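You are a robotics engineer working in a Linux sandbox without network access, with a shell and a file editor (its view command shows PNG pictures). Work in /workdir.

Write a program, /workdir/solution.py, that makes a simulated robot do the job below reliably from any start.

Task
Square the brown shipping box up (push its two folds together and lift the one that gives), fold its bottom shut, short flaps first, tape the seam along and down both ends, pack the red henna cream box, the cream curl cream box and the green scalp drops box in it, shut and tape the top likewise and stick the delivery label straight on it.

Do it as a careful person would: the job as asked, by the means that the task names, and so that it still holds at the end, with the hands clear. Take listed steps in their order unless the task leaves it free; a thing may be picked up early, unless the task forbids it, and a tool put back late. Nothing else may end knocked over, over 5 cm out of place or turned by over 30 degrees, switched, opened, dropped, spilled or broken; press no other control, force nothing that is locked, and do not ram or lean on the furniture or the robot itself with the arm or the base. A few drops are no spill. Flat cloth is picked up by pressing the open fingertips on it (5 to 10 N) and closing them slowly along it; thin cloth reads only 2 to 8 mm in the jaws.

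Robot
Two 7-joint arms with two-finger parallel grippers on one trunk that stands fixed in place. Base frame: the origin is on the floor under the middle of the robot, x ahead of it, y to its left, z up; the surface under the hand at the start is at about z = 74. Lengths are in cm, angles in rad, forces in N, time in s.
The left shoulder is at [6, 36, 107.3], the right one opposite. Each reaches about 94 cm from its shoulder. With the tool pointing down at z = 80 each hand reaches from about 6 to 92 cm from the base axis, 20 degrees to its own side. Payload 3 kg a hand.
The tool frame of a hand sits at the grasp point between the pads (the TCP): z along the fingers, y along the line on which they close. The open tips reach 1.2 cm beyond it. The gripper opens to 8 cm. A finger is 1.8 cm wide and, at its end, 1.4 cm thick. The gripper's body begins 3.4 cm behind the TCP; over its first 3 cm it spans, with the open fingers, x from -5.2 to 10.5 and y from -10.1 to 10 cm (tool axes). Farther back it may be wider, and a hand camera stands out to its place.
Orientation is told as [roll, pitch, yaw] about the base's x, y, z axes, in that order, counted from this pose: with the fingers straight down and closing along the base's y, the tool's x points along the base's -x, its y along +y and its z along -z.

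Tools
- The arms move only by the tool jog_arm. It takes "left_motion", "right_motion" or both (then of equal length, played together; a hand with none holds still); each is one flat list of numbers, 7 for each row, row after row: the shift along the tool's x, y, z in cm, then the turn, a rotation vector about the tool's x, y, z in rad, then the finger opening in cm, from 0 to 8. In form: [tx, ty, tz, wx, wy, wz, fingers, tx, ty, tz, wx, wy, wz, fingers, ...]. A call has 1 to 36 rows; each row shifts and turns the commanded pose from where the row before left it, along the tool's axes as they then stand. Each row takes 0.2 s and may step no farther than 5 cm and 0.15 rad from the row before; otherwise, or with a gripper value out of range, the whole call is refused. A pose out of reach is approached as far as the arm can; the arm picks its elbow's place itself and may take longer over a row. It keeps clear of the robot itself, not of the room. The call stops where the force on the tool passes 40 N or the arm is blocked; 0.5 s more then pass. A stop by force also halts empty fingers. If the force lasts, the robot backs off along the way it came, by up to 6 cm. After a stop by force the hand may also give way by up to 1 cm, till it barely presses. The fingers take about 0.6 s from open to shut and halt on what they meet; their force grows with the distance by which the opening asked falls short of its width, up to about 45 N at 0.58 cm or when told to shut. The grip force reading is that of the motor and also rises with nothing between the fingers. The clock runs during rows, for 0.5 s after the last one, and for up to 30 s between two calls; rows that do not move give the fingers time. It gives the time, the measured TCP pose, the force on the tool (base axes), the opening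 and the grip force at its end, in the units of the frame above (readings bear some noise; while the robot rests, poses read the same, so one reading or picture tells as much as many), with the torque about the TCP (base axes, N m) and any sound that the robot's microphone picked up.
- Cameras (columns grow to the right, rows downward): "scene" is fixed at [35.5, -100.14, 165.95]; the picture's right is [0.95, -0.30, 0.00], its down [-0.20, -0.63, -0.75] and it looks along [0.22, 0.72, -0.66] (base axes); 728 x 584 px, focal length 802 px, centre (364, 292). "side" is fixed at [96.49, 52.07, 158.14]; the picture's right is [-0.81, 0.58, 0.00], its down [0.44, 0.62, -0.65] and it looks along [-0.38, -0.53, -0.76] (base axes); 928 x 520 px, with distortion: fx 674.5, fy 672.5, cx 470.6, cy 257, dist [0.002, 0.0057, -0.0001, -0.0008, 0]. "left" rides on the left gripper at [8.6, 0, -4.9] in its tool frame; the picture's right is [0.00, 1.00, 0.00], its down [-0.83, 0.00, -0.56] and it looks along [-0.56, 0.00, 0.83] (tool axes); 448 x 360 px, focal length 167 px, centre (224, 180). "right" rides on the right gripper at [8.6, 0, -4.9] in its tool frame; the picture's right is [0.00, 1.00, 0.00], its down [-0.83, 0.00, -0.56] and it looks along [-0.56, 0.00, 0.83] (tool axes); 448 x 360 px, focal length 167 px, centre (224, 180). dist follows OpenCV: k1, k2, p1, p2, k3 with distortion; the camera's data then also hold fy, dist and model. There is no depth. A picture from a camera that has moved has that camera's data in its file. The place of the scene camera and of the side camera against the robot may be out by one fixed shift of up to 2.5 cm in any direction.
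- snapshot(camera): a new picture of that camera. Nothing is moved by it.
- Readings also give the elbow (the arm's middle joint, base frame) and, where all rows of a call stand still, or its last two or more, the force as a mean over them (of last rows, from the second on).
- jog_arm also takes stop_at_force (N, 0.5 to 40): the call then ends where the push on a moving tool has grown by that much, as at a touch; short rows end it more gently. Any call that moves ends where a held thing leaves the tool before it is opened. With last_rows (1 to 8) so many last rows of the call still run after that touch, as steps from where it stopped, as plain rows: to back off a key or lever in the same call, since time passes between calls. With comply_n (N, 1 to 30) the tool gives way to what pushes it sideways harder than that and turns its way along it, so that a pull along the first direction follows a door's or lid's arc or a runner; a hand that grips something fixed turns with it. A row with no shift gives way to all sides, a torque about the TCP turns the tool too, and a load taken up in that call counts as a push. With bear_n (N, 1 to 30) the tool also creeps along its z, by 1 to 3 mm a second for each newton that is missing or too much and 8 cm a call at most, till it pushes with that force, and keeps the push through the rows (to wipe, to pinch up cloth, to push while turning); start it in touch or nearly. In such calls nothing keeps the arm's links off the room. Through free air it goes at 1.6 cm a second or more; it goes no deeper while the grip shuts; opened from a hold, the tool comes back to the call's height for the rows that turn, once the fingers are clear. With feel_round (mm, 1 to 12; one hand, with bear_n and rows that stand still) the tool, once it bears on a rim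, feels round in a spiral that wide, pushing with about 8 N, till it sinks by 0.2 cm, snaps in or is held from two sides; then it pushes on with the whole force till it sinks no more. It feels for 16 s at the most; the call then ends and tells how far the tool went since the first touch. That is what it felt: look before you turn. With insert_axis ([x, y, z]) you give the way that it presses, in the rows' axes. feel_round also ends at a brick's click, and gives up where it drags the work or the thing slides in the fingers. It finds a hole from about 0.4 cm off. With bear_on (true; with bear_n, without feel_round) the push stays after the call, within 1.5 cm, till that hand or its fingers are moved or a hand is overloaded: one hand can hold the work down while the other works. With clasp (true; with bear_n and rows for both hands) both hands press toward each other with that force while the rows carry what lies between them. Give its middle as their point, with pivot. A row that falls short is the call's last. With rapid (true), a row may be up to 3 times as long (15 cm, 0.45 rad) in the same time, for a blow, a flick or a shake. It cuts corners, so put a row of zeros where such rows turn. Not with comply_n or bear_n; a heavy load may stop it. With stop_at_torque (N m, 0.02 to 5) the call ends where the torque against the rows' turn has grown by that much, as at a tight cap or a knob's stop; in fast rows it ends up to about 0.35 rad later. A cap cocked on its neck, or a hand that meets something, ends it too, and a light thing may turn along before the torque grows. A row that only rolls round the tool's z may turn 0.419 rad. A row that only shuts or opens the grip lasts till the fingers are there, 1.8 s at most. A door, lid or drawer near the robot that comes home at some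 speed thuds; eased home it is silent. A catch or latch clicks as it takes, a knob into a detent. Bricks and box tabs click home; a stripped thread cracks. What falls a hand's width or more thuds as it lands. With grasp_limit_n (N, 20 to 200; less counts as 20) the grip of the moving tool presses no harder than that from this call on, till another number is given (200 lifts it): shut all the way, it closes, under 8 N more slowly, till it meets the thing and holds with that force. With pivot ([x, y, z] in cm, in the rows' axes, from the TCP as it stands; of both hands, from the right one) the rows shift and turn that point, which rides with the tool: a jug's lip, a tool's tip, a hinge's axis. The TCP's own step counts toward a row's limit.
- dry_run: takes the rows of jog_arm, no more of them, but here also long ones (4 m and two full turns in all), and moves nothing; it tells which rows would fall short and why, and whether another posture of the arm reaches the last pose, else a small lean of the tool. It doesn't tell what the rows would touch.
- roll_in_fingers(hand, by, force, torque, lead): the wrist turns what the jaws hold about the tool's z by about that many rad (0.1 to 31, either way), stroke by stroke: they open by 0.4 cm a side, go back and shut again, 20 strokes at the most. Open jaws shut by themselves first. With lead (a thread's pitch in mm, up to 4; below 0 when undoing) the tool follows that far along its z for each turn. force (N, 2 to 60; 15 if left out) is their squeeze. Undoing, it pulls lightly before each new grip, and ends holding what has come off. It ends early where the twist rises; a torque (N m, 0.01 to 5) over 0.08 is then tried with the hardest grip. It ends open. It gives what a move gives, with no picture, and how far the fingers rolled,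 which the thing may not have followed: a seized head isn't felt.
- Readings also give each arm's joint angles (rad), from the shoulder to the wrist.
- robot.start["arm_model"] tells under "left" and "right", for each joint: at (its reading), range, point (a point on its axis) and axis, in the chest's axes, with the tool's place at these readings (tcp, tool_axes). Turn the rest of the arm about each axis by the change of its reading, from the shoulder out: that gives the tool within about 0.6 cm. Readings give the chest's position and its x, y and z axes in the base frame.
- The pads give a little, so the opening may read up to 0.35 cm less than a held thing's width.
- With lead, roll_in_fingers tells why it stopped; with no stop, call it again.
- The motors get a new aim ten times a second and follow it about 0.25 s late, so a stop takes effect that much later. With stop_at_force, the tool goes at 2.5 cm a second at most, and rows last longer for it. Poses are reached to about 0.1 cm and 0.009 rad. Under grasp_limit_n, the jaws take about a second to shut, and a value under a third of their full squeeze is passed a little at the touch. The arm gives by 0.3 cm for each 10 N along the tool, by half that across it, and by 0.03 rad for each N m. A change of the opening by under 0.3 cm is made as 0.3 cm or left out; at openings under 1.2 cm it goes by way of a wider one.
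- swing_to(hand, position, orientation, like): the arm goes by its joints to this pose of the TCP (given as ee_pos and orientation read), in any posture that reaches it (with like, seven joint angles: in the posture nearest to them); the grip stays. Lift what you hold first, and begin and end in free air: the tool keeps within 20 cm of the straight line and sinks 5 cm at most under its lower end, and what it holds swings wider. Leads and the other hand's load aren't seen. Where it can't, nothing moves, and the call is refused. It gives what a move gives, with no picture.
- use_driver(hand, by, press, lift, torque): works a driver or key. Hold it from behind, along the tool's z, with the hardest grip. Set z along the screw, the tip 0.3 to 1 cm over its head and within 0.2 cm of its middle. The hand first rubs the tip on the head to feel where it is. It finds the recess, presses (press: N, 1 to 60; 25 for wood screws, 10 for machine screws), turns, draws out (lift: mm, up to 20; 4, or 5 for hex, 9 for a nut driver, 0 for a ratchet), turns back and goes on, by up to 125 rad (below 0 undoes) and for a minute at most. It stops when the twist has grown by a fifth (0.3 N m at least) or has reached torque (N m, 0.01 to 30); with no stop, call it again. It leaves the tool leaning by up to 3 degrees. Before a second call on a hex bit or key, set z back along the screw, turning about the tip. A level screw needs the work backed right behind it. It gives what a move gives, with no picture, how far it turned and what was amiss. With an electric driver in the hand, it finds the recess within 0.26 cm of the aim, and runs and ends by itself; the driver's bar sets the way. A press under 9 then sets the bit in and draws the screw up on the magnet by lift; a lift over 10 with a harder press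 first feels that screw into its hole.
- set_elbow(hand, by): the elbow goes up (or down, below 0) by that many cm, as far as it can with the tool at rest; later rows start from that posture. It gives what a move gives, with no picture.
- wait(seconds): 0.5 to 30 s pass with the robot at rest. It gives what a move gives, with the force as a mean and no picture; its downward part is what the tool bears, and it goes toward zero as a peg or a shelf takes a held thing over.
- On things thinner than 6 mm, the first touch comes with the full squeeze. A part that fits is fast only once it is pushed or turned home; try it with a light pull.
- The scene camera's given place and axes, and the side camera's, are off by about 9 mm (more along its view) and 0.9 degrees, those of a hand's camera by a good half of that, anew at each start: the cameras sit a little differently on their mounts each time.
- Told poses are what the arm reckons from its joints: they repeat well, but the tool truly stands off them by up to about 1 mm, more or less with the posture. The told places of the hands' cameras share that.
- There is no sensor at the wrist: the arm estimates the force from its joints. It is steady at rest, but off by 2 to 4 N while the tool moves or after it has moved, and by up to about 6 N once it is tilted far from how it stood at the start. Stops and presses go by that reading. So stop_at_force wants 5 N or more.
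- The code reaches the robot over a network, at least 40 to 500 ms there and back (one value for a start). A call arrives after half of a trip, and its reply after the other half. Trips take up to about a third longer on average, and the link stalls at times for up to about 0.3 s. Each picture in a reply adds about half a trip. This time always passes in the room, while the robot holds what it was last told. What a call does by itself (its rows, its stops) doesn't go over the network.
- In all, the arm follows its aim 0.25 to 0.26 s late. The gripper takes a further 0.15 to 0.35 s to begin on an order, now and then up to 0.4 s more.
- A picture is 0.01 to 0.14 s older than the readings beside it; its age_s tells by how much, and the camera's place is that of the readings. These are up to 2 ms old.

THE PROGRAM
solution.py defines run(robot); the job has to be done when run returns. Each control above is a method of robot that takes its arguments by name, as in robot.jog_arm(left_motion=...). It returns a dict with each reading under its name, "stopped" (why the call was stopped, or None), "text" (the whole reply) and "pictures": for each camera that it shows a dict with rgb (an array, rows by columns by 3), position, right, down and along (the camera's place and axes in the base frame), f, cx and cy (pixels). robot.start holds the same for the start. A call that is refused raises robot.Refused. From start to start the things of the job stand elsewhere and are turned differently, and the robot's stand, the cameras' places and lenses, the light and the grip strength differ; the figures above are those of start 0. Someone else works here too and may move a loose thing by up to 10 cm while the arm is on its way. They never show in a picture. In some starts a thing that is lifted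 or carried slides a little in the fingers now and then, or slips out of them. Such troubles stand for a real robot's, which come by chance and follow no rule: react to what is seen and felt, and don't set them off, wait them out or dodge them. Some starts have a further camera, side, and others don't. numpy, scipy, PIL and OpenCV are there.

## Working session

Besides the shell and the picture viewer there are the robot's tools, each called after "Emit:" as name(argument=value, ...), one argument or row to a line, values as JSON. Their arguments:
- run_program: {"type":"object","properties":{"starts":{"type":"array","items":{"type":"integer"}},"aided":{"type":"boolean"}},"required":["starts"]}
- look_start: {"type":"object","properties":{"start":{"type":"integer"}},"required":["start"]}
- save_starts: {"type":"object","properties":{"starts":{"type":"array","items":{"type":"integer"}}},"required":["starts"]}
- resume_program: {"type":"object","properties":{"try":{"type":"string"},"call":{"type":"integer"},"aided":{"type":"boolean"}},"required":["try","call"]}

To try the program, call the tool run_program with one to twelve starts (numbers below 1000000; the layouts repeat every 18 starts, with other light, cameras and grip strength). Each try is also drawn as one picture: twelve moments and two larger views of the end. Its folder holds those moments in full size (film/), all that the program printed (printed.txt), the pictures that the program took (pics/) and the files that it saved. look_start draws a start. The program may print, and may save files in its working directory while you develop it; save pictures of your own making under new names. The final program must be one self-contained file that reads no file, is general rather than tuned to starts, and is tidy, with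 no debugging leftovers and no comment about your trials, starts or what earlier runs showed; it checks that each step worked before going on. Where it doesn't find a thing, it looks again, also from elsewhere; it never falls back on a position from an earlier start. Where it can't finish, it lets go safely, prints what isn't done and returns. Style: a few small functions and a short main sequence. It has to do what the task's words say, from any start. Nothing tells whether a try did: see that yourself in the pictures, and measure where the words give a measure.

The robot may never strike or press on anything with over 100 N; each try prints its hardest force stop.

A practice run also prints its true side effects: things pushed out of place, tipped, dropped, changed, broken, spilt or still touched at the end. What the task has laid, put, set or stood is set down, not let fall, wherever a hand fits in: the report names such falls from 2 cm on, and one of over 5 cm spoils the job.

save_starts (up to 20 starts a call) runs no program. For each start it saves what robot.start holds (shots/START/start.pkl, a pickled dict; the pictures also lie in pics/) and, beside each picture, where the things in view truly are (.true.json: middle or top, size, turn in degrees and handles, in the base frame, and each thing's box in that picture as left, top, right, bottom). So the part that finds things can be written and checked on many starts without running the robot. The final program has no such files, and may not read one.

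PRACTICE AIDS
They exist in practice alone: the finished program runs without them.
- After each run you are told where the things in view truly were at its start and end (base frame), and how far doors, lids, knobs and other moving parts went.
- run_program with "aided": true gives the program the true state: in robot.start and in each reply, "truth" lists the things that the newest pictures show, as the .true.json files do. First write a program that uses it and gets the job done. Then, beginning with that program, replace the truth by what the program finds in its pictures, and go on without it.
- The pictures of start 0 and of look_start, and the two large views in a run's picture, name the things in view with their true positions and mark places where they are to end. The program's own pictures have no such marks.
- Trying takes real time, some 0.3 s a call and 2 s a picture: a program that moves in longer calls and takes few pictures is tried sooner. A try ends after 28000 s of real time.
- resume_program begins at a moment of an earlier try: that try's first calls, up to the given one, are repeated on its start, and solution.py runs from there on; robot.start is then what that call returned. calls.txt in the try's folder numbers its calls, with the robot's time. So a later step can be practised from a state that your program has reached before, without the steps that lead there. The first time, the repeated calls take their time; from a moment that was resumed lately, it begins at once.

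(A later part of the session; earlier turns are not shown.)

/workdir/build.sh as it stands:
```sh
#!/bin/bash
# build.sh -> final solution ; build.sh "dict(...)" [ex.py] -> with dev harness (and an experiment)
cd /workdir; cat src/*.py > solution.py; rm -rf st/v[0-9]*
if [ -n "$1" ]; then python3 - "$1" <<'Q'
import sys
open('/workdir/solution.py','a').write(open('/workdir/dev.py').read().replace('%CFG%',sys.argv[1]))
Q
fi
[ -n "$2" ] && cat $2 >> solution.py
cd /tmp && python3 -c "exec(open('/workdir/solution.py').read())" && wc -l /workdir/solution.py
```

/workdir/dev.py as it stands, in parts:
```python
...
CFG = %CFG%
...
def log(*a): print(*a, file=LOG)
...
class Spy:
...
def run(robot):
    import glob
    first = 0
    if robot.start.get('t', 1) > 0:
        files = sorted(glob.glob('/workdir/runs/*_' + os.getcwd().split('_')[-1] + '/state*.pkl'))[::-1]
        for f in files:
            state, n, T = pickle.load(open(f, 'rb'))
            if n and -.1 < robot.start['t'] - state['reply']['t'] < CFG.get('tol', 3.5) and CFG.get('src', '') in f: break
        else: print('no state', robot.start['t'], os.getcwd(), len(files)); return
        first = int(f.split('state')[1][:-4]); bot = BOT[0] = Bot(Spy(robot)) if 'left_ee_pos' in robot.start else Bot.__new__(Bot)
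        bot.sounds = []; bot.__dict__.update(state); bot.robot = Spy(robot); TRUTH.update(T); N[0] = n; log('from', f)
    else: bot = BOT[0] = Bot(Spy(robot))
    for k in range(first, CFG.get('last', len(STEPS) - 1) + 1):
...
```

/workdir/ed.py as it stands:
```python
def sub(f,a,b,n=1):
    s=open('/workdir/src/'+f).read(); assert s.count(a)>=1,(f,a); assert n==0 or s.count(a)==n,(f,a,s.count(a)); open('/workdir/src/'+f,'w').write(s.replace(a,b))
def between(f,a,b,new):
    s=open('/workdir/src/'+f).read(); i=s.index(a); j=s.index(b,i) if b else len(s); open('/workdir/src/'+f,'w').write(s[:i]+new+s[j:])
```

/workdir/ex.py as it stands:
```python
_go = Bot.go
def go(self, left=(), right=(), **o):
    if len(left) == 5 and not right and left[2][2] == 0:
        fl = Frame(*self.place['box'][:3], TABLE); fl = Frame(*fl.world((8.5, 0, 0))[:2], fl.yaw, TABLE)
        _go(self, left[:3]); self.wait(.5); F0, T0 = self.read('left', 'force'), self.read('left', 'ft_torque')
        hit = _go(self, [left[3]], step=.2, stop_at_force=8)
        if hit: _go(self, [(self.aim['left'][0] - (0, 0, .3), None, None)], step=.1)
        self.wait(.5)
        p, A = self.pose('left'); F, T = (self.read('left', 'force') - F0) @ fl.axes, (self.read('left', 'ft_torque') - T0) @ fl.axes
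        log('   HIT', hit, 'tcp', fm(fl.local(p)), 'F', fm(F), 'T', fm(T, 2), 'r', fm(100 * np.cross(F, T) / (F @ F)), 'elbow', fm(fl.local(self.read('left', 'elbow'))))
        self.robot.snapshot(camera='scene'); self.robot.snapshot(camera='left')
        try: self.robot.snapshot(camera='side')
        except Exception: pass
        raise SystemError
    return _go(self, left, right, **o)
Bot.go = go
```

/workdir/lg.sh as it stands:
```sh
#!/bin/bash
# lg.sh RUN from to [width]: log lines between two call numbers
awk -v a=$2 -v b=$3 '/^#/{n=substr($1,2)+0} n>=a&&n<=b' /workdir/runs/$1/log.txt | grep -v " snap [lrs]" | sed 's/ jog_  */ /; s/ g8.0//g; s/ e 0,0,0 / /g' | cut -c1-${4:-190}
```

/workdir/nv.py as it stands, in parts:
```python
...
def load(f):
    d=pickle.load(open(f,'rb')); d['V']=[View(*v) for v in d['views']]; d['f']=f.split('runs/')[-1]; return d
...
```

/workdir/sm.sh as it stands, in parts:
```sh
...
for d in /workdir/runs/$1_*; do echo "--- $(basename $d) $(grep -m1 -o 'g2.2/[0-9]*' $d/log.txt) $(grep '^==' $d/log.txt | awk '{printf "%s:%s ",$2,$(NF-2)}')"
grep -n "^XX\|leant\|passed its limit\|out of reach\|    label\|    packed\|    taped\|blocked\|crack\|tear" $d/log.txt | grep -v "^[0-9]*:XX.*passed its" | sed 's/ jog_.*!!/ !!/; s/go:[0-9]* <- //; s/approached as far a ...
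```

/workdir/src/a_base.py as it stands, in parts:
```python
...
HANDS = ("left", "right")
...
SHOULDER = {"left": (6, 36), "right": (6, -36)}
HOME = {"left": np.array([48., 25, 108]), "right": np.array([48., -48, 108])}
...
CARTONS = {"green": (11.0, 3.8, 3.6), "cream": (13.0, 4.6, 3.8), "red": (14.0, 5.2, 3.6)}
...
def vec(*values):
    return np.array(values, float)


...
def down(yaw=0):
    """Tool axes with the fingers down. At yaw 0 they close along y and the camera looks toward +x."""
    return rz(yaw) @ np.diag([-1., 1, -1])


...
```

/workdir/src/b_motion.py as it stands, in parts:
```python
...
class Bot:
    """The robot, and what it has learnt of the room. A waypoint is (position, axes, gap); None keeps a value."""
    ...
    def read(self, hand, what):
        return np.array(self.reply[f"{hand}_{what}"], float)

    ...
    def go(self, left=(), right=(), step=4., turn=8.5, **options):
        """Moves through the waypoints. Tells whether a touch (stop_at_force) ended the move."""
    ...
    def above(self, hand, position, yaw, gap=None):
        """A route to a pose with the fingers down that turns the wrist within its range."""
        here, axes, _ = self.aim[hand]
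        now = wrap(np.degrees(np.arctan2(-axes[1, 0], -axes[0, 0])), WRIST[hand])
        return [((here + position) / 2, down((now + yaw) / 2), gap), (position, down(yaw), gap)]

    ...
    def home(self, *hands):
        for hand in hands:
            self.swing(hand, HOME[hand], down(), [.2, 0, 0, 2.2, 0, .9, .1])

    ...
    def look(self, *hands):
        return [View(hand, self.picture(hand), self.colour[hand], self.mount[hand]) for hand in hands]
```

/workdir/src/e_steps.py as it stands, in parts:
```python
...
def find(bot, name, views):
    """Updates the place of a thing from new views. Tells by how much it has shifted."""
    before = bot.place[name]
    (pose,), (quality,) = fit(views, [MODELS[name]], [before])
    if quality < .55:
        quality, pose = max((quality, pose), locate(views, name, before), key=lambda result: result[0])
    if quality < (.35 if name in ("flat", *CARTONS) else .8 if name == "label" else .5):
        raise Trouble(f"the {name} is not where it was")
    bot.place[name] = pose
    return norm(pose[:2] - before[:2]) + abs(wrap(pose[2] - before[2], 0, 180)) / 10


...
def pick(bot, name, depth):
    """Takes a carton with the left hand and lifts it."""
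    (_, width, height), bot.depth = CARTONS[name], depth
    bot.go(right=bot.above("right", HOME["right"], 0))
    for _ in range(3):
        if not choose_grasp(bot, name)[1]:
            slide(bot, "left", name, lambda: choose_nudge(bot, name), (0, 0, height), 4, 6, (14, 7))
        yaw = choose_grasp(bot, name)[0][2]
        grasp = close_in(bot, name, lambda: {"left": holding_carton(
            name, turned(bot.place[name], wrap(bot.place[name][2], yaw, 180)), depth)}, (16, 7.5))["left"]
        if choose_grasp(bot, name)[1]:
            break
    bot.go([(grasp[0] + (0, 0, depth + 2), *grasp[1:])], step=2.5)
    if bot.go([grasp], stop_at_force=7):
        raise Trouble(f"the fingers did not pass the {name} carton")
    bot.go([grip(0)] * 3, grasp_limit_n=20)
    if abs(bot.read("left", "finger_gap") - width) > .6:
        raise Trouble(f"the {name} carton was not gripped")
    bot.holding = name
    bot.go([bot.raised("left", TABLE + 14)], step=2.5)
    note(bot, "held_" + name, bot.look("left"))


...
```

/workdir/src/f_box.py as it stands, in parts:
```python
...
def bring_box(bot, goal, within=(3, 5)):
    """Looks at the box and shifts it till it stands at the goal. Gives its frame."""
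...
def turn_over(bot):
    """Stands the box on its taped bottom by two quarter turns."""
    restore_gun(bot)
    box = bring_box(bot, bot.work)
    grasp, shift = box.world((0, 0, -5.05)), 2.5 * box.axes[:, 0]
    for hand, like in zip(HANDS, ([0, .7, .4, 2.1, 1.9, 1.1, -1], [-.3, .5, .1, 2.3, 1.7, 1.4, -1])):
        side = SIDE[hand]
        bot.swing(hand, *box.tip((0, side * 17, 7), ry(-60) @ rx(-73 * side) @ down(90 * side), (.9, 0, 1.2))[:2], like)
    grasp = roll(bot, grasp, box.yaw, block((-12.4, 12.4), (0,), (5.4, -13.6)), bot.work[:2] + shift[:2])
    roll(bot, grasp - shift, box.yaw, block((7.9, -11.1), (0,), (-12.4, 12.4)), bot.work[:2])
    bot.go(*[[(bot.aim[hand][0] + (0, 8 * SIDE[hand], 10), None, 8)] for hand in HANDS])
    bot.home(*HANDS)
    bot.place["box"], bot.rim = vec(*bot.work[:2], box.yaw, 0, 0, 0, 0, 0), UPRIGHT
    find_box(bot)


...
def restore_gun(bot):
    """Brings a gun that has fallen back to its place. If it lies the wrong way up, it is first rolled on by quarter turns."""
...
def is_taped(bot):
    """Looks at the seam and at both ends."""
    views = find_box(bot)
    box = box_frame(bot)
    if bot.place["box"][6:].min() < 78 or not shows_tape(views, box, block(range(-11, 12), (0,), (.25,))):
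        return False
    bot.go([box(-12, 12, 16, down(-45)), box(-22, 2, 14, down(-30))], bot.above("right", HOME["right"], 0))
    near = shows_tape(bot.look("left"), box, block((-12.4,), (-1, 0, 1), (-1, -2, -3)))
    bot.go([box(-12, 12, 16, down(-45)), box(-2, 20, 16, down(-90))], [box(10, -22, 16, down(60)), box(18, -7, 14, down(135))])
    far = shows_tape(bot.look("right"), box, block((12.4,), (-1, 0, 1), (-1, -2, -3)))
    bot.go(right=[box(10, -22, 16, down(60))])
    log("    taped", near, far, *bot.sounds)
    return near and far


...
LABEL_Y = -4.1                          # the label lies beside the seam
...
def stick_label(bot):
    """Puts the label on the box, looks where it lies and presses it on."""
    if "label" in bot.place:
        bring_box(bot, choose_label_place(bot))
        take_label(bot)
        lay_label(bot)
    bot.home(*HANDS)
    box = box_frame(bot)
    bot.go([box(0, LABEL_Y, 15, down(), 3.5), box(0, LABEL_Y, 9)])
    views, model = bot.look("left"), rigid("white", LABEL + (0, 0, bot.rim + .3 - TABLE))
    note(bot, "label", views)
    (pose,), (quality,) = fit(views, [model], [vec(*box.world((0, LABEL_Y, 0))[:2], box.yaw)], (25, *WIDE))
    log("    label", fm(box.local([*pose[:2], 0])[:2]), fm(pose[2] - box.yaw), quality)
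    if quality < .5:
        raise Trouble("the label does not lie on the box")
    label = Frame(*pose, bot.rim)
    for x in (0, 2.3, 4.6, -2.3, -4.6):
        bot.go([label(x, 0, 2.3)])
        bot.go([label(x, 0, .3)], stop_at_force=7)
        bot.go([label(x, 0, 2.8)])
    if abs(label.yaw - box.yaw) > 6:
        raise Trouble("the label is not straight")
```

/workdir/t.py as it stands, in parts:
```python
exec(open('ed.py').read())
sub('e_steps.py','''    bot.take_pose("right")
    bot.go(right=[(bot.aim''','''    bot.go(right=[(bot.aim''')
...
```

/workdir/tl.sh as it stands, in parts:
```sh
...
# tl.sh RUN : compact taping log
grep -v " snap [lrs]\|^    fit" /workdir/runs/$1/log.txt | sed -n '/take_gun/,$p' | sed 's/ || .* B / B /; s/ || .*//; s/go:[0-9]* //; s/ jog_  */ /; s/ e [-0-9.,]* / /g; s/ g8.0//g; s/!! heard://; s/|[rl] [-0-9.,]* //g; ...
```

```bash
cd /workdir; grep "work" runs/086_start13/log.txt; ./lg.sh 086_start13 124 131 250 | grep -v "^    fit" | sed 's/ || .*//'; ./lg.sh 086_start13 186 189 250 | sed 's/ || .*//'; ./lg.sh 086_start13 249 257 190; ./lg.sh 086_start13 478 482 220 | sed 's/ || .*//'
```

```text
    work 47.0,-18.0,4.0
    box 92.65 46.3,-17.9,-24.7,2.8,90.0,89.3,47.9,61.8 q0.71 err 0,-0.1,0.3,0.8
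== 5 taping the bottom call 124 t 230
#125 watch:724 |l 43.3,3.4,111.3 e 0,0,0.2 F -3,-1,1 |r 43.3,-39.5,111.1 e 0,0.1,-0.1 F 0,2,1
#126 watch:725 |l 43.2,3.6,111.2 e -0.1,0,0.1 F -2,0,0 |r 43.4,-39.4,111.1 F 1,1,2
    box 92.65 46.3,-17.8,-24.7,2.7,90.0,89.3,47.9,62.2 q0.75 err 0,-0.1,0.3,0.7
#129 shift_box:997 |l 51.2,-6.8,91.2 e -0.2,0.1,-0.1 F -1,0,0 g5.0 |r 41.4,-28.7,91.3 e 0.1,0.1,0 F 2,1,1 g5.0
#130 shift_box:998 |l 50.5,-8.6,91.3 e 0,0.2,0 F -1,4,-1 g5.0 |r 42.2,-26.9,91.2 e 0,-0.1,-0.1 F 0,-2,0 g5.0
#131 shift_box:999 |l 44.7,-15.2,91.3 e -12.1,4.6,0 F -2,2,0 g5.0 q2.9,-1.5,-1.6,1.9,-1.6,1.3,0.6 E38,37,111 |r 55.1,-32.8,91.2 e 6.6,5.0,-0.1 F 0,2,0 g5.0 q1.1,0.3,-1.1,2.3,0.7,1.0,-2.6 E19,-27,136 !! left hand out of reach, approached as far as the
XX go:168 <- both:176 <- shift_box:999 <- bring_box:1011 <- tape:1174 Trouble('a pose is out of reach')
#186 watch:725 |l 53.4,-0.1,111.1 e 0,-0.1,-0.1 F -3,0,0 |r 53.4,-43.0,111.1 e 0,0.1,-0.1 F -1,1,2
    box 92.65 56.6,-21.3,30.2,2.4,90.1,88.8,88.5,90.2 q0.86 err 0,0.1,-0.8,-0.4
#189 is_taped:1199 |l 37.3,-27.8,107.0 e 0.7,2.9,0.3 F 0,0,0 q0.6,0.7,0.8,1.3,-0.4,1.4,1.3 E23,18,129 |r 47.9,-47.9,107.9 e -0.1,0.1,-0.1 F 2,2,2 q-0.4,-0.3,0.1,2.4,0,1.1,-0.3 E4,-34,140 !! left hand out of reach, approached as far as the arm can: ro
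XX go:168 <- is_taped:1199 <- tape:1179 Trouble('a pose is out of reach')
#249 close_in:751 |l 43.9,3.5,102.8 e -0.2,0,0.1 F -2,0,0
#250 close_in:754 |l 48.8,17.1,93.2 e -0.1,0,0.1 F -1,-2,0 g5.5
    fit green 49.9,19.6,66.3 q0.64 err 0.03,0.18,-0.70 t0.0
#252 close_in:754 |l 48.7,17.1,84.7 e -0.1,-0.1,0.1 F 0,0,0 g5.5
    fit green 50.5,20.2,66.8 q0.82 err -0.74,-0.64,-0.17 t0.0
#254 pick:805 |l 49.3,17.6,79.7 e -0.1,-0.1,0.1 F -1,0,0 g5.5
#255 pick:806 |l 49.3,17.6,77.1 e -0.1,-0.1,0 F 0,1,1 g5.5
#256 pick:808 |l 49.3,17.6,77.1 e -0.1,-0.1,0 F 0,1,0 g0.0/15
XX pick:810 <- pack_carton:1236 <- <lambda>:1356 Trouble('the green carton was not gripped')
#478 stick_label:1309 |l 54.7,-27.4,86.5 e 0,0.1,-0.1 F 0,0,-2 g3.5
#479 stick_label:1310 |l 54.7,-27.4,85.7 e 0,0,1.2 F 1,0,0 g3.5 !! stopped in row 1 (left hand): F changed by as much as was asked
#480 stick_label:1311 |l 54.7,-27.5,87.1 e -0.1,-0.1,0 F 0,1,-2 g3.5
#481 stick_label:1309 |l 55.8,-27.4,86.7 e -1.2,0.1,0.2 F 1,0,-1 g3.5 q0.8,1.3,0.2,0.5,-0.2,1.4,0.9 E26,10,108 !! left hand out of reach, approached as far as the arm can: row 1 (row 1: the arm is stretched; short by 1.1
#482 stick_label:1310 |l 56.0,-27.3,86.3 e -1.0,0.2,1.8 F 0,-1,1 g3.5 q0.8,1.3,0.2,0.5,-0.2,1.3,0.9 E26,11,108 !! left hand out of reach, approached as far as the arm can: row 1 (row 1: the arm is stretched; short by 2.1
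XX go:168 <- stick_label:1310 Trouble('a pose is out of reach')
```

```bash
cd /workdir; python3 - <<'E'
exec(open('ed.py').read())
sub('b_motion.py','''        """A route to a pose with the fingers down that turns the wrist within its range."""
        here, axes, _ = self.aim[hand]
''','''        """A route to a pose with the fingers down, or as near as the arm reaches, that turns the wrist within its range."""
        (here, axes, _), out = self.aim[hand], vec(*position[:2] - SHOULDER[hand], 0)
        position = position - out * max(1 - (8 + np.sqrt(71.9 ** 2 - (position[2] - 86.3) ** 2)) / norm(out), 0)
''')
sub('f_box.py','''bot.above("right", HOME["right"], 0))
    near =''','''bot.above("right", HOME["right"] - (0, 12, 0), 0))
    near =''')
sub('f_box.py','''    restore_gun(bot)
    box = bring_box(bot, bot.taping, (2.5, 5))
''','''    restore_gun(bot)
    bot.home(*HANDS)
    box = bring_box(bot, bot.taping, (2.5, 5))
''')
sub('f_box.py','''    bot.go([box(0, LABEL_Y, 15, down(), 3.5), box(0, LABEL_Y, 9)])
    views, model = bot.look("left")''','''    bot.go(right=[box(0, LABEL_Y, 15, down(), 3.5), box(0, LABEL_Y, 9)])
    views, model = bot.look("right")''')
sub('f_box.py','''        bot.go([label(x, 0, 2.3)])
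        bot.go([label(x, 0, .3)], stop_at_force=7)
        bot.go([label(x, 0, 2.8)])''','''        bot.go(right=[label(x, 0, 2.3)])
        bot.go(right=[label(x, 0, .3)], stop_at_force=7)
        bot.go(right=[label(x, 0, 2.8)])''')
s=open('dev.py').read()
s=s.replace('''    if robot.start.get('t', 1) > 0:
''','''    if 'at' in CFG:
        first, n, extra = CFG['at']; f = glob.glob('/workdir/runs/' + CFG['src'] + '_' + os.getcwd().split('_')[-1] + f'/state{first}.pkl')[0]
        state, _, T = pickle.load(open(f, 'rb')); bot = BOT[0] = Bot(Spy(robot)); keep = dict(aim=bot.aim, reply=bot.reply)
        bot.__dict__.update(state); bot.__dict__.update(keep); TRUTH.update(T); N[0] = n; exec(extra); log('from', f)
    elif robot.start.get('t', 1) > 0:
''')
open('dev.py','w').write(s)
E
./lg.sh 086_start74 208 214 150; grep "    box" runs/086_start74/log.txt | tail -1;  python3 - <<'E'
import cv2,glob,numpy as np
f='/workdir/runs/086_start74/pics/'
ims=[cv2.imread(f+'244_scene.png'),cv2.imread(sorted(glob.glob(f+'*scene.png'))[-1])]
cv2.imwrite('/workdir/v/a.png',np.hstack([i[120:584,100:728] for i in ims]))
E
```

```text
#209 let_go:1334 |l 46.7,-20.8,99.2 e 0,0,-0.4 F -1,-1,1 |r 66.0,-44.0,112.5 e 0,0,-0.1 F 2,0,0 g0.0/30 || W=88 bb=52 fb=52 rb=92 B 59.2,-23.0,87.6 y3
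#210 let_go:1336 |l 46.8,-20.7,107.5 e 0,0,-0.5 F 0,0,1 |r 66.0,-44.1,112.7 e 0,-0.1,0.1 F 2,-0,1
#211 let_go:1337 swin  |l 48.0,25.0,108.0 e  F 0,0,0
#212 let_go:1337 swin  |r 48.0,-48.0,108.1 e  F 2,1,0
#213 watch:724 |l 48.0,25.0,108.0 F -0,1,1 |r 48.0,-48.0,108.0 e 0,0,-0.1 F 1,0,0
#214 watch:725 |l 52.2,5.6,111.0 e 0.1,-0.1,-0.2 F 0,0,0 |r 52.1,-37.4,111.0 e 0,0,-0.1 F 1,-1,0
    box 92.65 54.9,-15.5,32.6,2.2,90.0,91.2,50.3,50.1 q0.84 err 0.1,0,-0.4,-0.4
```

View /workdir/v/a.png

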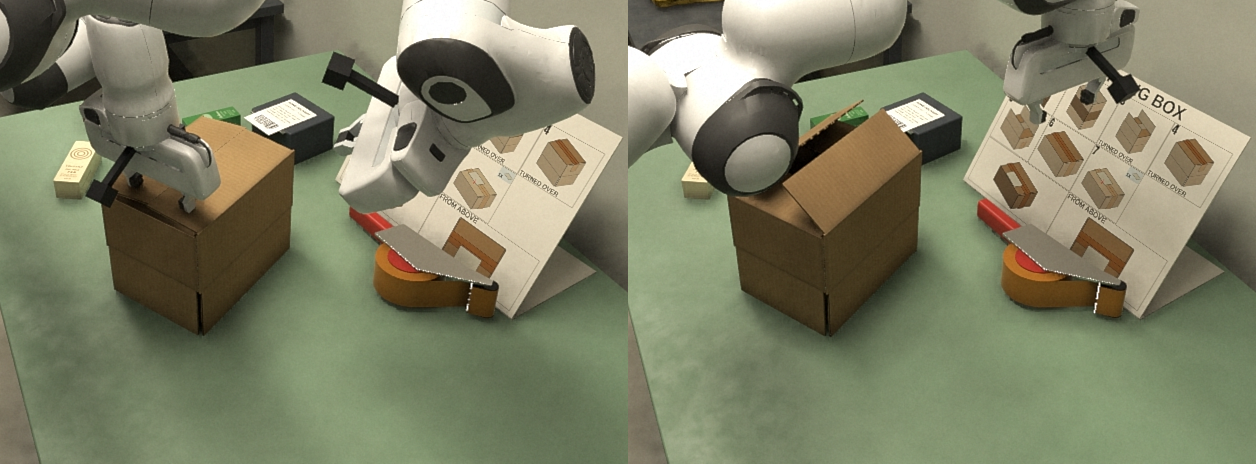

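```bash
cd /workdir; ./build.sh "dict(last=5, src='086', at=(5, 212, 'bot.gun_astray=True; bot.place[\"box\"]=vec(54.9,-15.5,32.6,2,90,90,50,50)'))"
```

```text
1507 /workdir/solution.py
```

Emit:
resume_program(
  try="086_start74",
  call=212,
  aided=true,
)

```text
start 74: the program ran to its end; ended at 794 s after 198 calls; force stops 1, the hardest at 136 N; side effects: none; picture: runs/088_start74/film.png
truly, at the start (base frame, cm): brown shipping box middle [70.6, -16.3, 74.2], turned -79.0 degrees; red henna cream box middle [55.9, 2.2, 75.8], turned -84.0 degrees; brown shipping box inside top [66.2, -17.2, 82.8], turned -79.0 degrees; cream curl cream box middle [44.5, 21.7, 75.9], turned -123.0 degrees; green scalp drops box middle [70.7, 22.1, 75.8], turned 92.0 degrees; delivery label middle [80.2, 10.6, 81.5], turned -77.0 degrees; brown shipping box front bottom flap middle [61.4, -18.1, 74.2], turned to 0.0 degrees (shut 90.0, open 0.0); brown shipping box left bottom flap middle [61.1, -14.6, 74.9], turned to 0.0 degrees (shut 90.0, open 0.0); brown shipping box back bottom flap middle [64.5, -34.8, 75.2], turned to 0.0 degrees (shut 90.0, open 0.0); brown shipping box left wall middle [69.9, -12.9, 74.9], turned to 2.0 degrees (shut 90.0, open 0.0); brown shipping box right bottom flap middle [65.6, -38.1, 74.5], turned to -0.0 degrees (shut 90.0, open 0.0); brown shipping box back wall middle [73.8, -33.0, 75.2], turned to 178.0 degrees (shut 90.0, open 0.0); brown shipping box right wall middle [74.4, -36.5, 74.5], turned to 2.0 degrees (shut 90.0, open 0.0); brown shipping box left top flap middle [78.7, -11.2, 74.9], turned to 0.0 degrees (shut 90.0, open 0.0); brown shipping box front top flap middle [79.8, -14.6, 74.2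], turned to 0.0 degrees (shut 90.0, open 0.0); red tape gun middle [53.6, -48.6, 76.9], turned -14.0 degrees
truly, at the end (base frame, cm): brown shipping box middle [59.6, -22.5, 87.6], turned 34.0 degrees; red henna cream box middle [54.8, 32.8, 75.8], turned -137.0 degrees; brown shipping box inside top [54.7, -15.3, 92.1], turned 34.0 degrees; cream curl cream box middle [42.8, 16.8, 75.9], turned -31.0 degrees; green scalp drops box middle [70.7, 22.1, 75.8], turned 92.0 degrees; delivery label middle [80.2, 10.6, 81.5], turned -77.0 degrees; brown shipping box back bottom flap middle [52.8, -11.3, 92.7], turned to 90.3 degrees (shut 90.0, open 0.0); brown shipping box back wall middle [50.4, -7.8, 87.6], turned to 92.3 degrees (shut 90.0, open 0.0); brown shipping box front bottom flap middle [57.2, -18.9, 92.7], turned to 90.2 degrees (shut 90.0, open 0.0); brown shipping box left bottom flap middle [48.6, -19.7, 92.3], turned to 90.0 degrees (shut 90.0, open 0.0); brown shipping box right bottom flap middle [61.4, -10.6, 92.3], turned to 90.0 degrees (shut 90.0, open 0.0); brown shipping box right wall middle [65.1, -8.3, 87.6], turned to 87.7 degrees (shut 90.0, open 0.0); brown shipping box left wall middle [44.9, -22.0, 87.6], turned to 87.7 degrees (shut 90.0, open 0.0); brown shipping box back top flap middle [50.4, -7.8, 78.3], turned to 1.1 degrees (shut 90.0, open 0.0); shipping box leaflet middle [97.7, -22.3, 87.3], turned -81.0 degrees; brown shipping box front top flap middle [59.6, -22.4, 78.3], turned to 1.1 degrees (shut 90.0, open 0.0)
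truly, parts that move: brown shipping box front bottom flap turns from 90 (shut) to 0 (open) degrees: 0 at the start, -4 to 90.3 on the way, 90.2 at the end; brown shipping box left bottom flap turns from 90 (shut) to 0 (open) degrees: 0 at the start, 0 to 148.4 on the way, 90 at the end; brown shipping box back bottom flap turns from 90 (shut) to 0 (open) degrees: 0 at the start, -9.8 to 90.3 on the way, 90.3 at the end; brown shipping box left wall turns from 90 (shut) to 0 (open) degrees: 2 at the start, 2 to 102.1 on the way, 87.7 at the end; brown shipping box right bottom flap turns from 90 (shut) to 0 (open) degrees: -0 at the start, -0 to 145.7 on the way, 90 at the end; brown shipping box back wall turns from 90 (shut) to 0 (open) degrees: 178 at the start, 77.9 to 178 on the way, 92.3 at the end; brown shipping box right wall turns from 90 (shut) to 0 (open) degrees: 2 at the start, 2 to 102.1 on the way, 87.7 at the end; brown shipping box left top flap turns from 90 (shut) to 0 (open) degrees: 0 at the start, 0 to 0 on the way, -0 at the end
step 5 call 236 trouble: the gun upside down is not where it was
done 410 793.8
```

```bash
cd /workdir; grep -v "snap [lr]\|tour:\|watch:" runs/088_start74/log.txt | sed -n '2,75p' | sed 's/ jog_  */ /; s/ e [-0-9.,]* / /g; s/ g8.0//g; s/ || .*//; s/(the readings.*//' | cut -c1-130
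```

```text
== 5 taping the bottom call 212 t 401
    fit gun upside down 83.5,-23.0,-82.7 q0.60  t0.1
    fit gun upside down 82.6,-16.1,97.5 q0.36  t0.1
    fit gun upside down 81.4,-28.4,-104.2 q0.19  t0.2
    fit gun on its back 82.0,-22.4,-101.8 q0.41  t0.2
    fit gun on its back 81.7,-15.7,111.2 q0.24  t0.3
    fit gun on its back 80.6,-28.3,-120.7 q0.15  t0.2
    fit fallen gun 82.4,-14.8,97.6 q0.29  t0.3
    fit fallen gun 81.2,-22.9,-102.1 q0.37  t0.2
    fit fallen gun 53.2,36.0,133.4 q0.19  t0.2
    rest gun upside down 0.6 83.5,-23.0,-82.7
#228 find_fallen_gun:1115 |r 81.5,-24.0,104.0 F 0,2,2
#230 find_fallen_gun:1115 |r 81.5,-30.1,104.0 F 2,1,1
#232 find_fallen_gun:1115 |r 83.5,-29.4,104.0 F 2,1,-1
    fit gun upside down 83.8,-23.1,-85.2 q0.62  t0.1
    fit gun upside down 83.1,-16.0,96.0 q0.34  t0.0
    fit gun upside down 78.4,-34.3,-79.3 q0.08  t0.1
    fit gun on its back 82.7,-22.8,-89.1 q0.21  t0.1
    fit gun on its back 81.7,-13.7,102.4 q0.15  t0.1
    fit gun on its back 79.0,-34.0,-87.6 q0.13  t0.1
    fit fallen gun 83.8,-23.0,-84.4 q0.31  t0.1
    fit fallen gun 83.1,-16.0,95.9 q0.34  t0.1
    fit fallen gun 80.0,-34.5,-84.0 q0.12  t0.1
    rest gun upside down 0.625 83.8,-23.1,-85.2
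#234 close_in:752 |r 83.5,-29.4,104.0 F 2,0,-1
#235 close_in:755 |r 81.9,-32.3,103.2 F -1,0,0 g2.0
    fit gun upside down 83.7,-22.9,-83.3 q0.44  t0.0
    fit gun upside down 83.7,-22.9,-83.3 q0.44  t0.0
    fit gun upside down 82.6,-13.3,96.8 q0.28  t0.0
    fit gun upside down 80.2,-34.4,-84.5 q0.14  t0.0
XX find:702 <- close_in:756 <- slide:775 <- free_gun:1130 <- restore_gun:1148 <- tape:1187 Trouble('the gun upside down is not whe
#237 step:1499 snap scene
#238 let_go:1349 |l 56.0,8.1,108.9 F 1,1,0 |r 81.9,-32.2,108.2 F 0,-0,1 g2.0
#239 let_go:1351 |l 56.0,8.1,108.9 F 1,1,0 |r 81.9,-32.2,108.2 F 0,-0,1
#240 let_go:1352 swin  |l 48.0,25.1,108.0 F 1,-0,1
#241 let_go:1352 swin  |r 48.0,-47.9,108.0 F 3,-1,-1
    box 92.65 54.8,-15.4,32.8,2.4,90.0,90.2,50.3,50.0 q0.86 err 0,0.1,-0.2,-0.2
    fit gun upside down 83.6,-23.0,-82.8 q0.61  t0.1
    fit gun upside down 82.7,-16.1,97.3 q0.35  t0.1
    fit gun upside down 81.3,-28.5,-104.0 q0.19  t0.2
    fit gun on its back 82.0,-22.4,-101.3 q0.41  t0.2
    fit gun on its back 80.9,-13.6,115.6 q0.22  t0.2
    fit gun on its back 80.6,-28.3,-120.2 q0.15  t0.3
    fit fallen gun 82.6,-16.1,97.0 q0.29  t0.2
    fit fallen gun 81.2,-22.9,-101.9 q0.38  t0.2
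    fit fallen gun 53.2,35.9,135.4 q0.20  t0.2
    rest gun upside down 0.6052631578947368 83.6,-23.0,-82.8
#261 find_fallen_gun:1115 |r 81.4,-23.7,104.3 F 0,0,0
#263 find_fallen_gun:1115 |r 81.5,-29.9,104.3 F 1,1,3
#265 find_fallen_gun:1115 |r 83.4,-29.1,104.3 F 2,0,2
    fit gun upside down 83.8,-23.1,-85.2 q0.62  t0.1
    fit gun upside down 83.1,-16.0,96.1 q0.32  t0.1
    fit gun upside down 78.1,-34.2,-84.8 q0.09  t0.1
    fit gun on its back 82.7,-22.7,-88.9 q0.22  t0.1
    fit gun on its back 81.7,-13.7,102.1 q0.15  t0.1
    fit gun on its back 79.0,-34.0,-87.5 q0.13  t0.1
    fit fallen gun 83.9,-23.9,-84.2 q0.24  t0.1
    fit fallen gun 83.1,-16.0,96.1 q0.34  t0.1
    fit fallen gun 80.0,-34.4,-84.3 q0.12  t0.1
    rest gun upside down 0.6235294117647059 83.8,-23.1,-85.2
#267 close_in:752 |r 83.4,-29.2,104.2 F 2,1,1
#268 close_in:755 |r 81.9,-32.1,103.4 F 1,1,0 g2.0
    fit gun upside down 83.6,-22.9,-84.5 q0.51  t0.0
    fit gun upside down 83.6,-22.9,-84.4 q0.53  t0.0
    fit gun upside down 82.6,-13.3,96.1 q0.27  t0.0
    fit gun upside down 80.4,-36.8,-84.5 q0.13  t0.0
#270 close_in:755 |r 82.0,-31.9,93.4 F 1,-0,2 g2.0
    fit gun upside down 83.5,-23.0,-84.2 q0.56  t0.0
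#272 slide:776 |r 81.9,-32.0,81.4 F 3,1,-1 g2.0
#273 slide:777 |r 81.9,-32.1,81.1 F 2,0,1 g2.0 !! stopped in row 9 (right hand): F changed by as much as was asked
#274 slide:779 |r 82.0,-32.0,81.0 F 0,-1,10 g2.0
#275 slide:782 |r 75.9,-49.9,81.0 F 2,3,9 g2.1
#276 slide:784 |r 75.7,-50.1,102.4 F 1,0,0 g2.0
    fit gun upside down 78.0,-40.4,-83.5 q0.51  t0.0
```

```bash
cd /workdir; python3 - <<'E'
exec(open('ed.py').read())
sub('e_steps.py','''    if quality < (.35 if name in ("flat", *CARTONS) else .8 if name == "label" else .5):''','''    if quality < {"label": .8, "gun": .5}.get(name, .35):''')
E
for f in runs/0[678]*/log.txt; do grep -B1 "^XX.*slipped out" $f | grep "^#" | sed "s|^|$(echo $f | cut -d/ -f2) |; s/ jog_  */ /; s/ e [-0-9.,]* / /; s/ F [-0-9,]* / /; s/: the held thing left the tool//; s/ || .*//; s/stopped in//; s/(.* hand)//" | cut -c1-130; done
```

```text
063_start1 #385 pick:736 |l 54.6,25.1,88.2 g4.5 !!  row 5  H -0.3,0.9,12.4 t0
063_start14 #41 pick:736 |l 62.2,-9.8,87.2 g1.8 !!  row 5  H 2.5,0.1,11.4 t0
063_start8 #361 pick:736 |l 80.0,14.6,85.5 g3.2 !!  row 4  H 2.5,0,9.7 t0
064_start13 #203 ex5:1339 |r 69.5,-64.2,86.0 g0.0 !!  row 4  H -4.2,-0.8,9.1 t0
067_start13 #168 put_gun_back:1009 |r 67.5,-64.0,88.8 g0.0/17 !!  row 17  H -7.03,-4.62,11.88 t1
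072_start31 #163 run_gun:1065 |l 48.6,-10.1,103.5 g8.0 |r 57.8,-46.4,114.1 e 0.1,0,-0.1 F 2,-1,-1 g0.0/18 T-0.02 !! heard: thud  r
072_start42 #188 run_gun:1065 |l 48.2,-4.5,103.1 g8.0 |r 56.3,-40.5,114.1 e 0,-0.1,0 F 1,0,-1 g0.0/24 T0.06 !! heard: thud  row 10
072_start44 #45 set_aside:789 |l 57.6,4.5,88.0 g2.2 !! heard: thud  row 4  H -2.0,-0.1,12.1 t0
082_start59 #28 set_aside:826 |l 52.6,14.4,88.1 g3.9 !! heard: thud  row 4  H -0.7,-2.5,12.3 t0
082_start59 #259 pack_carton:1236 |l 67.2,13.9,99.4 g3.8 !! heard: thud  row 3  H 2.7,0.3,23.5 t0
082_start61 #209 pick:812 |l 64.8,33.2,87.8 g3.3 !!  row 5  H 1.3,-0.4,12.0 t0
082_start61 #303 pick:812 |l 45.7,17.9,86.6 g4.0 !!  row 5  H 2.8,-0.1,10.8 t0
082_start65 #267 pack_carton:1236 |l 62.6,19.8,99.2 g3.3 !! heard: thud  row 3  H 2.4,-0.3,23.5 t0
082_start65 #307 pack_carton:1237 |l 62.7,19.3,99.3 g2.2 !! heard: thud  row 1  H 2.8,0.2,23.5 t0
082_start65 #370 pick:812 |l 47.4,17.8,86.0 g3.1 !!  row 5  H 1.4,-0.1,10.1 t0
082_start65 #539 take_gun:1074 |r 69.5,-56.8,84.9 g0.0/31 T0.13 !!  row 4  H -4.13,1.85,8.04 t0
082_start69 #45 set_aside:826 |l 53.5,9.0,88.1 g2.9 !! heard: thud  row 4  H 1.4,-4.3,12.3 t0
086_start65 #242 pick:812 |l 47.5,17.8,86.1 g3.3 !!  row 5  H 1.7,0.1,10.2 t0
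086_start65 #378 put_gun_back:1083 |r 64.1,-54.8,95.4 g0.0/33 T-0.07 !! heard: thud  row 15  H -2.32,-8.99,16.80 t90
086_start74 #142 take_gun:1078 |r 47.7,-50.1,85.5 g0.0/33 T0.13 !!  row 4  H -4.06,1.65,8.60 t0
086_start74 #207 run_gun:1151 |r 64.1,-40.5,109.7 g0.0/31 T0.14 !! heard: thud  row 12 
086_start78 #71 pick:812 |l 66.0,1.0,88.0 g3.8 !!  row 5  H 2.3,0,12.2 t0
086_start84 #207 pick:812 |l 36.2,10.8,84.5 g2.5 !!  row 4  H 2.7,0,8.6 t0
086_start84 #281 pick:812 |l 66.2,13.8,85.5 g3.7 !!  row 4  H 2.6,0,9.7 t0
086_start84 #392 put_gun_back:1084 |r 73.3,-53.4,84.9 g0.0/21 T0.10 !! heard: thud  row 5  H -4.57,-2.43,8.02 t1
086_start84 #476 put_gun_back:1084 |r 73.3,-53.5,79.8 g0.0/22 T0.09 !!  row 10  H -4.41,-1.10,2.77 t1
```

```bash
cd /workdir; python3 - <<'E'
exec(open('ed.py').read())
sub('e_steps.py','''    if abs(bot.read("left", "finger_gap") - width) > .6:''','''    if not height - .6 < bot.read("left", "finger_gap") < width + .6:       # it may have fallen on its side''')
E
cp -r src bak/src_089; ./build.sh "dict()"
```

```text
1507 /workdir/solution.py
```

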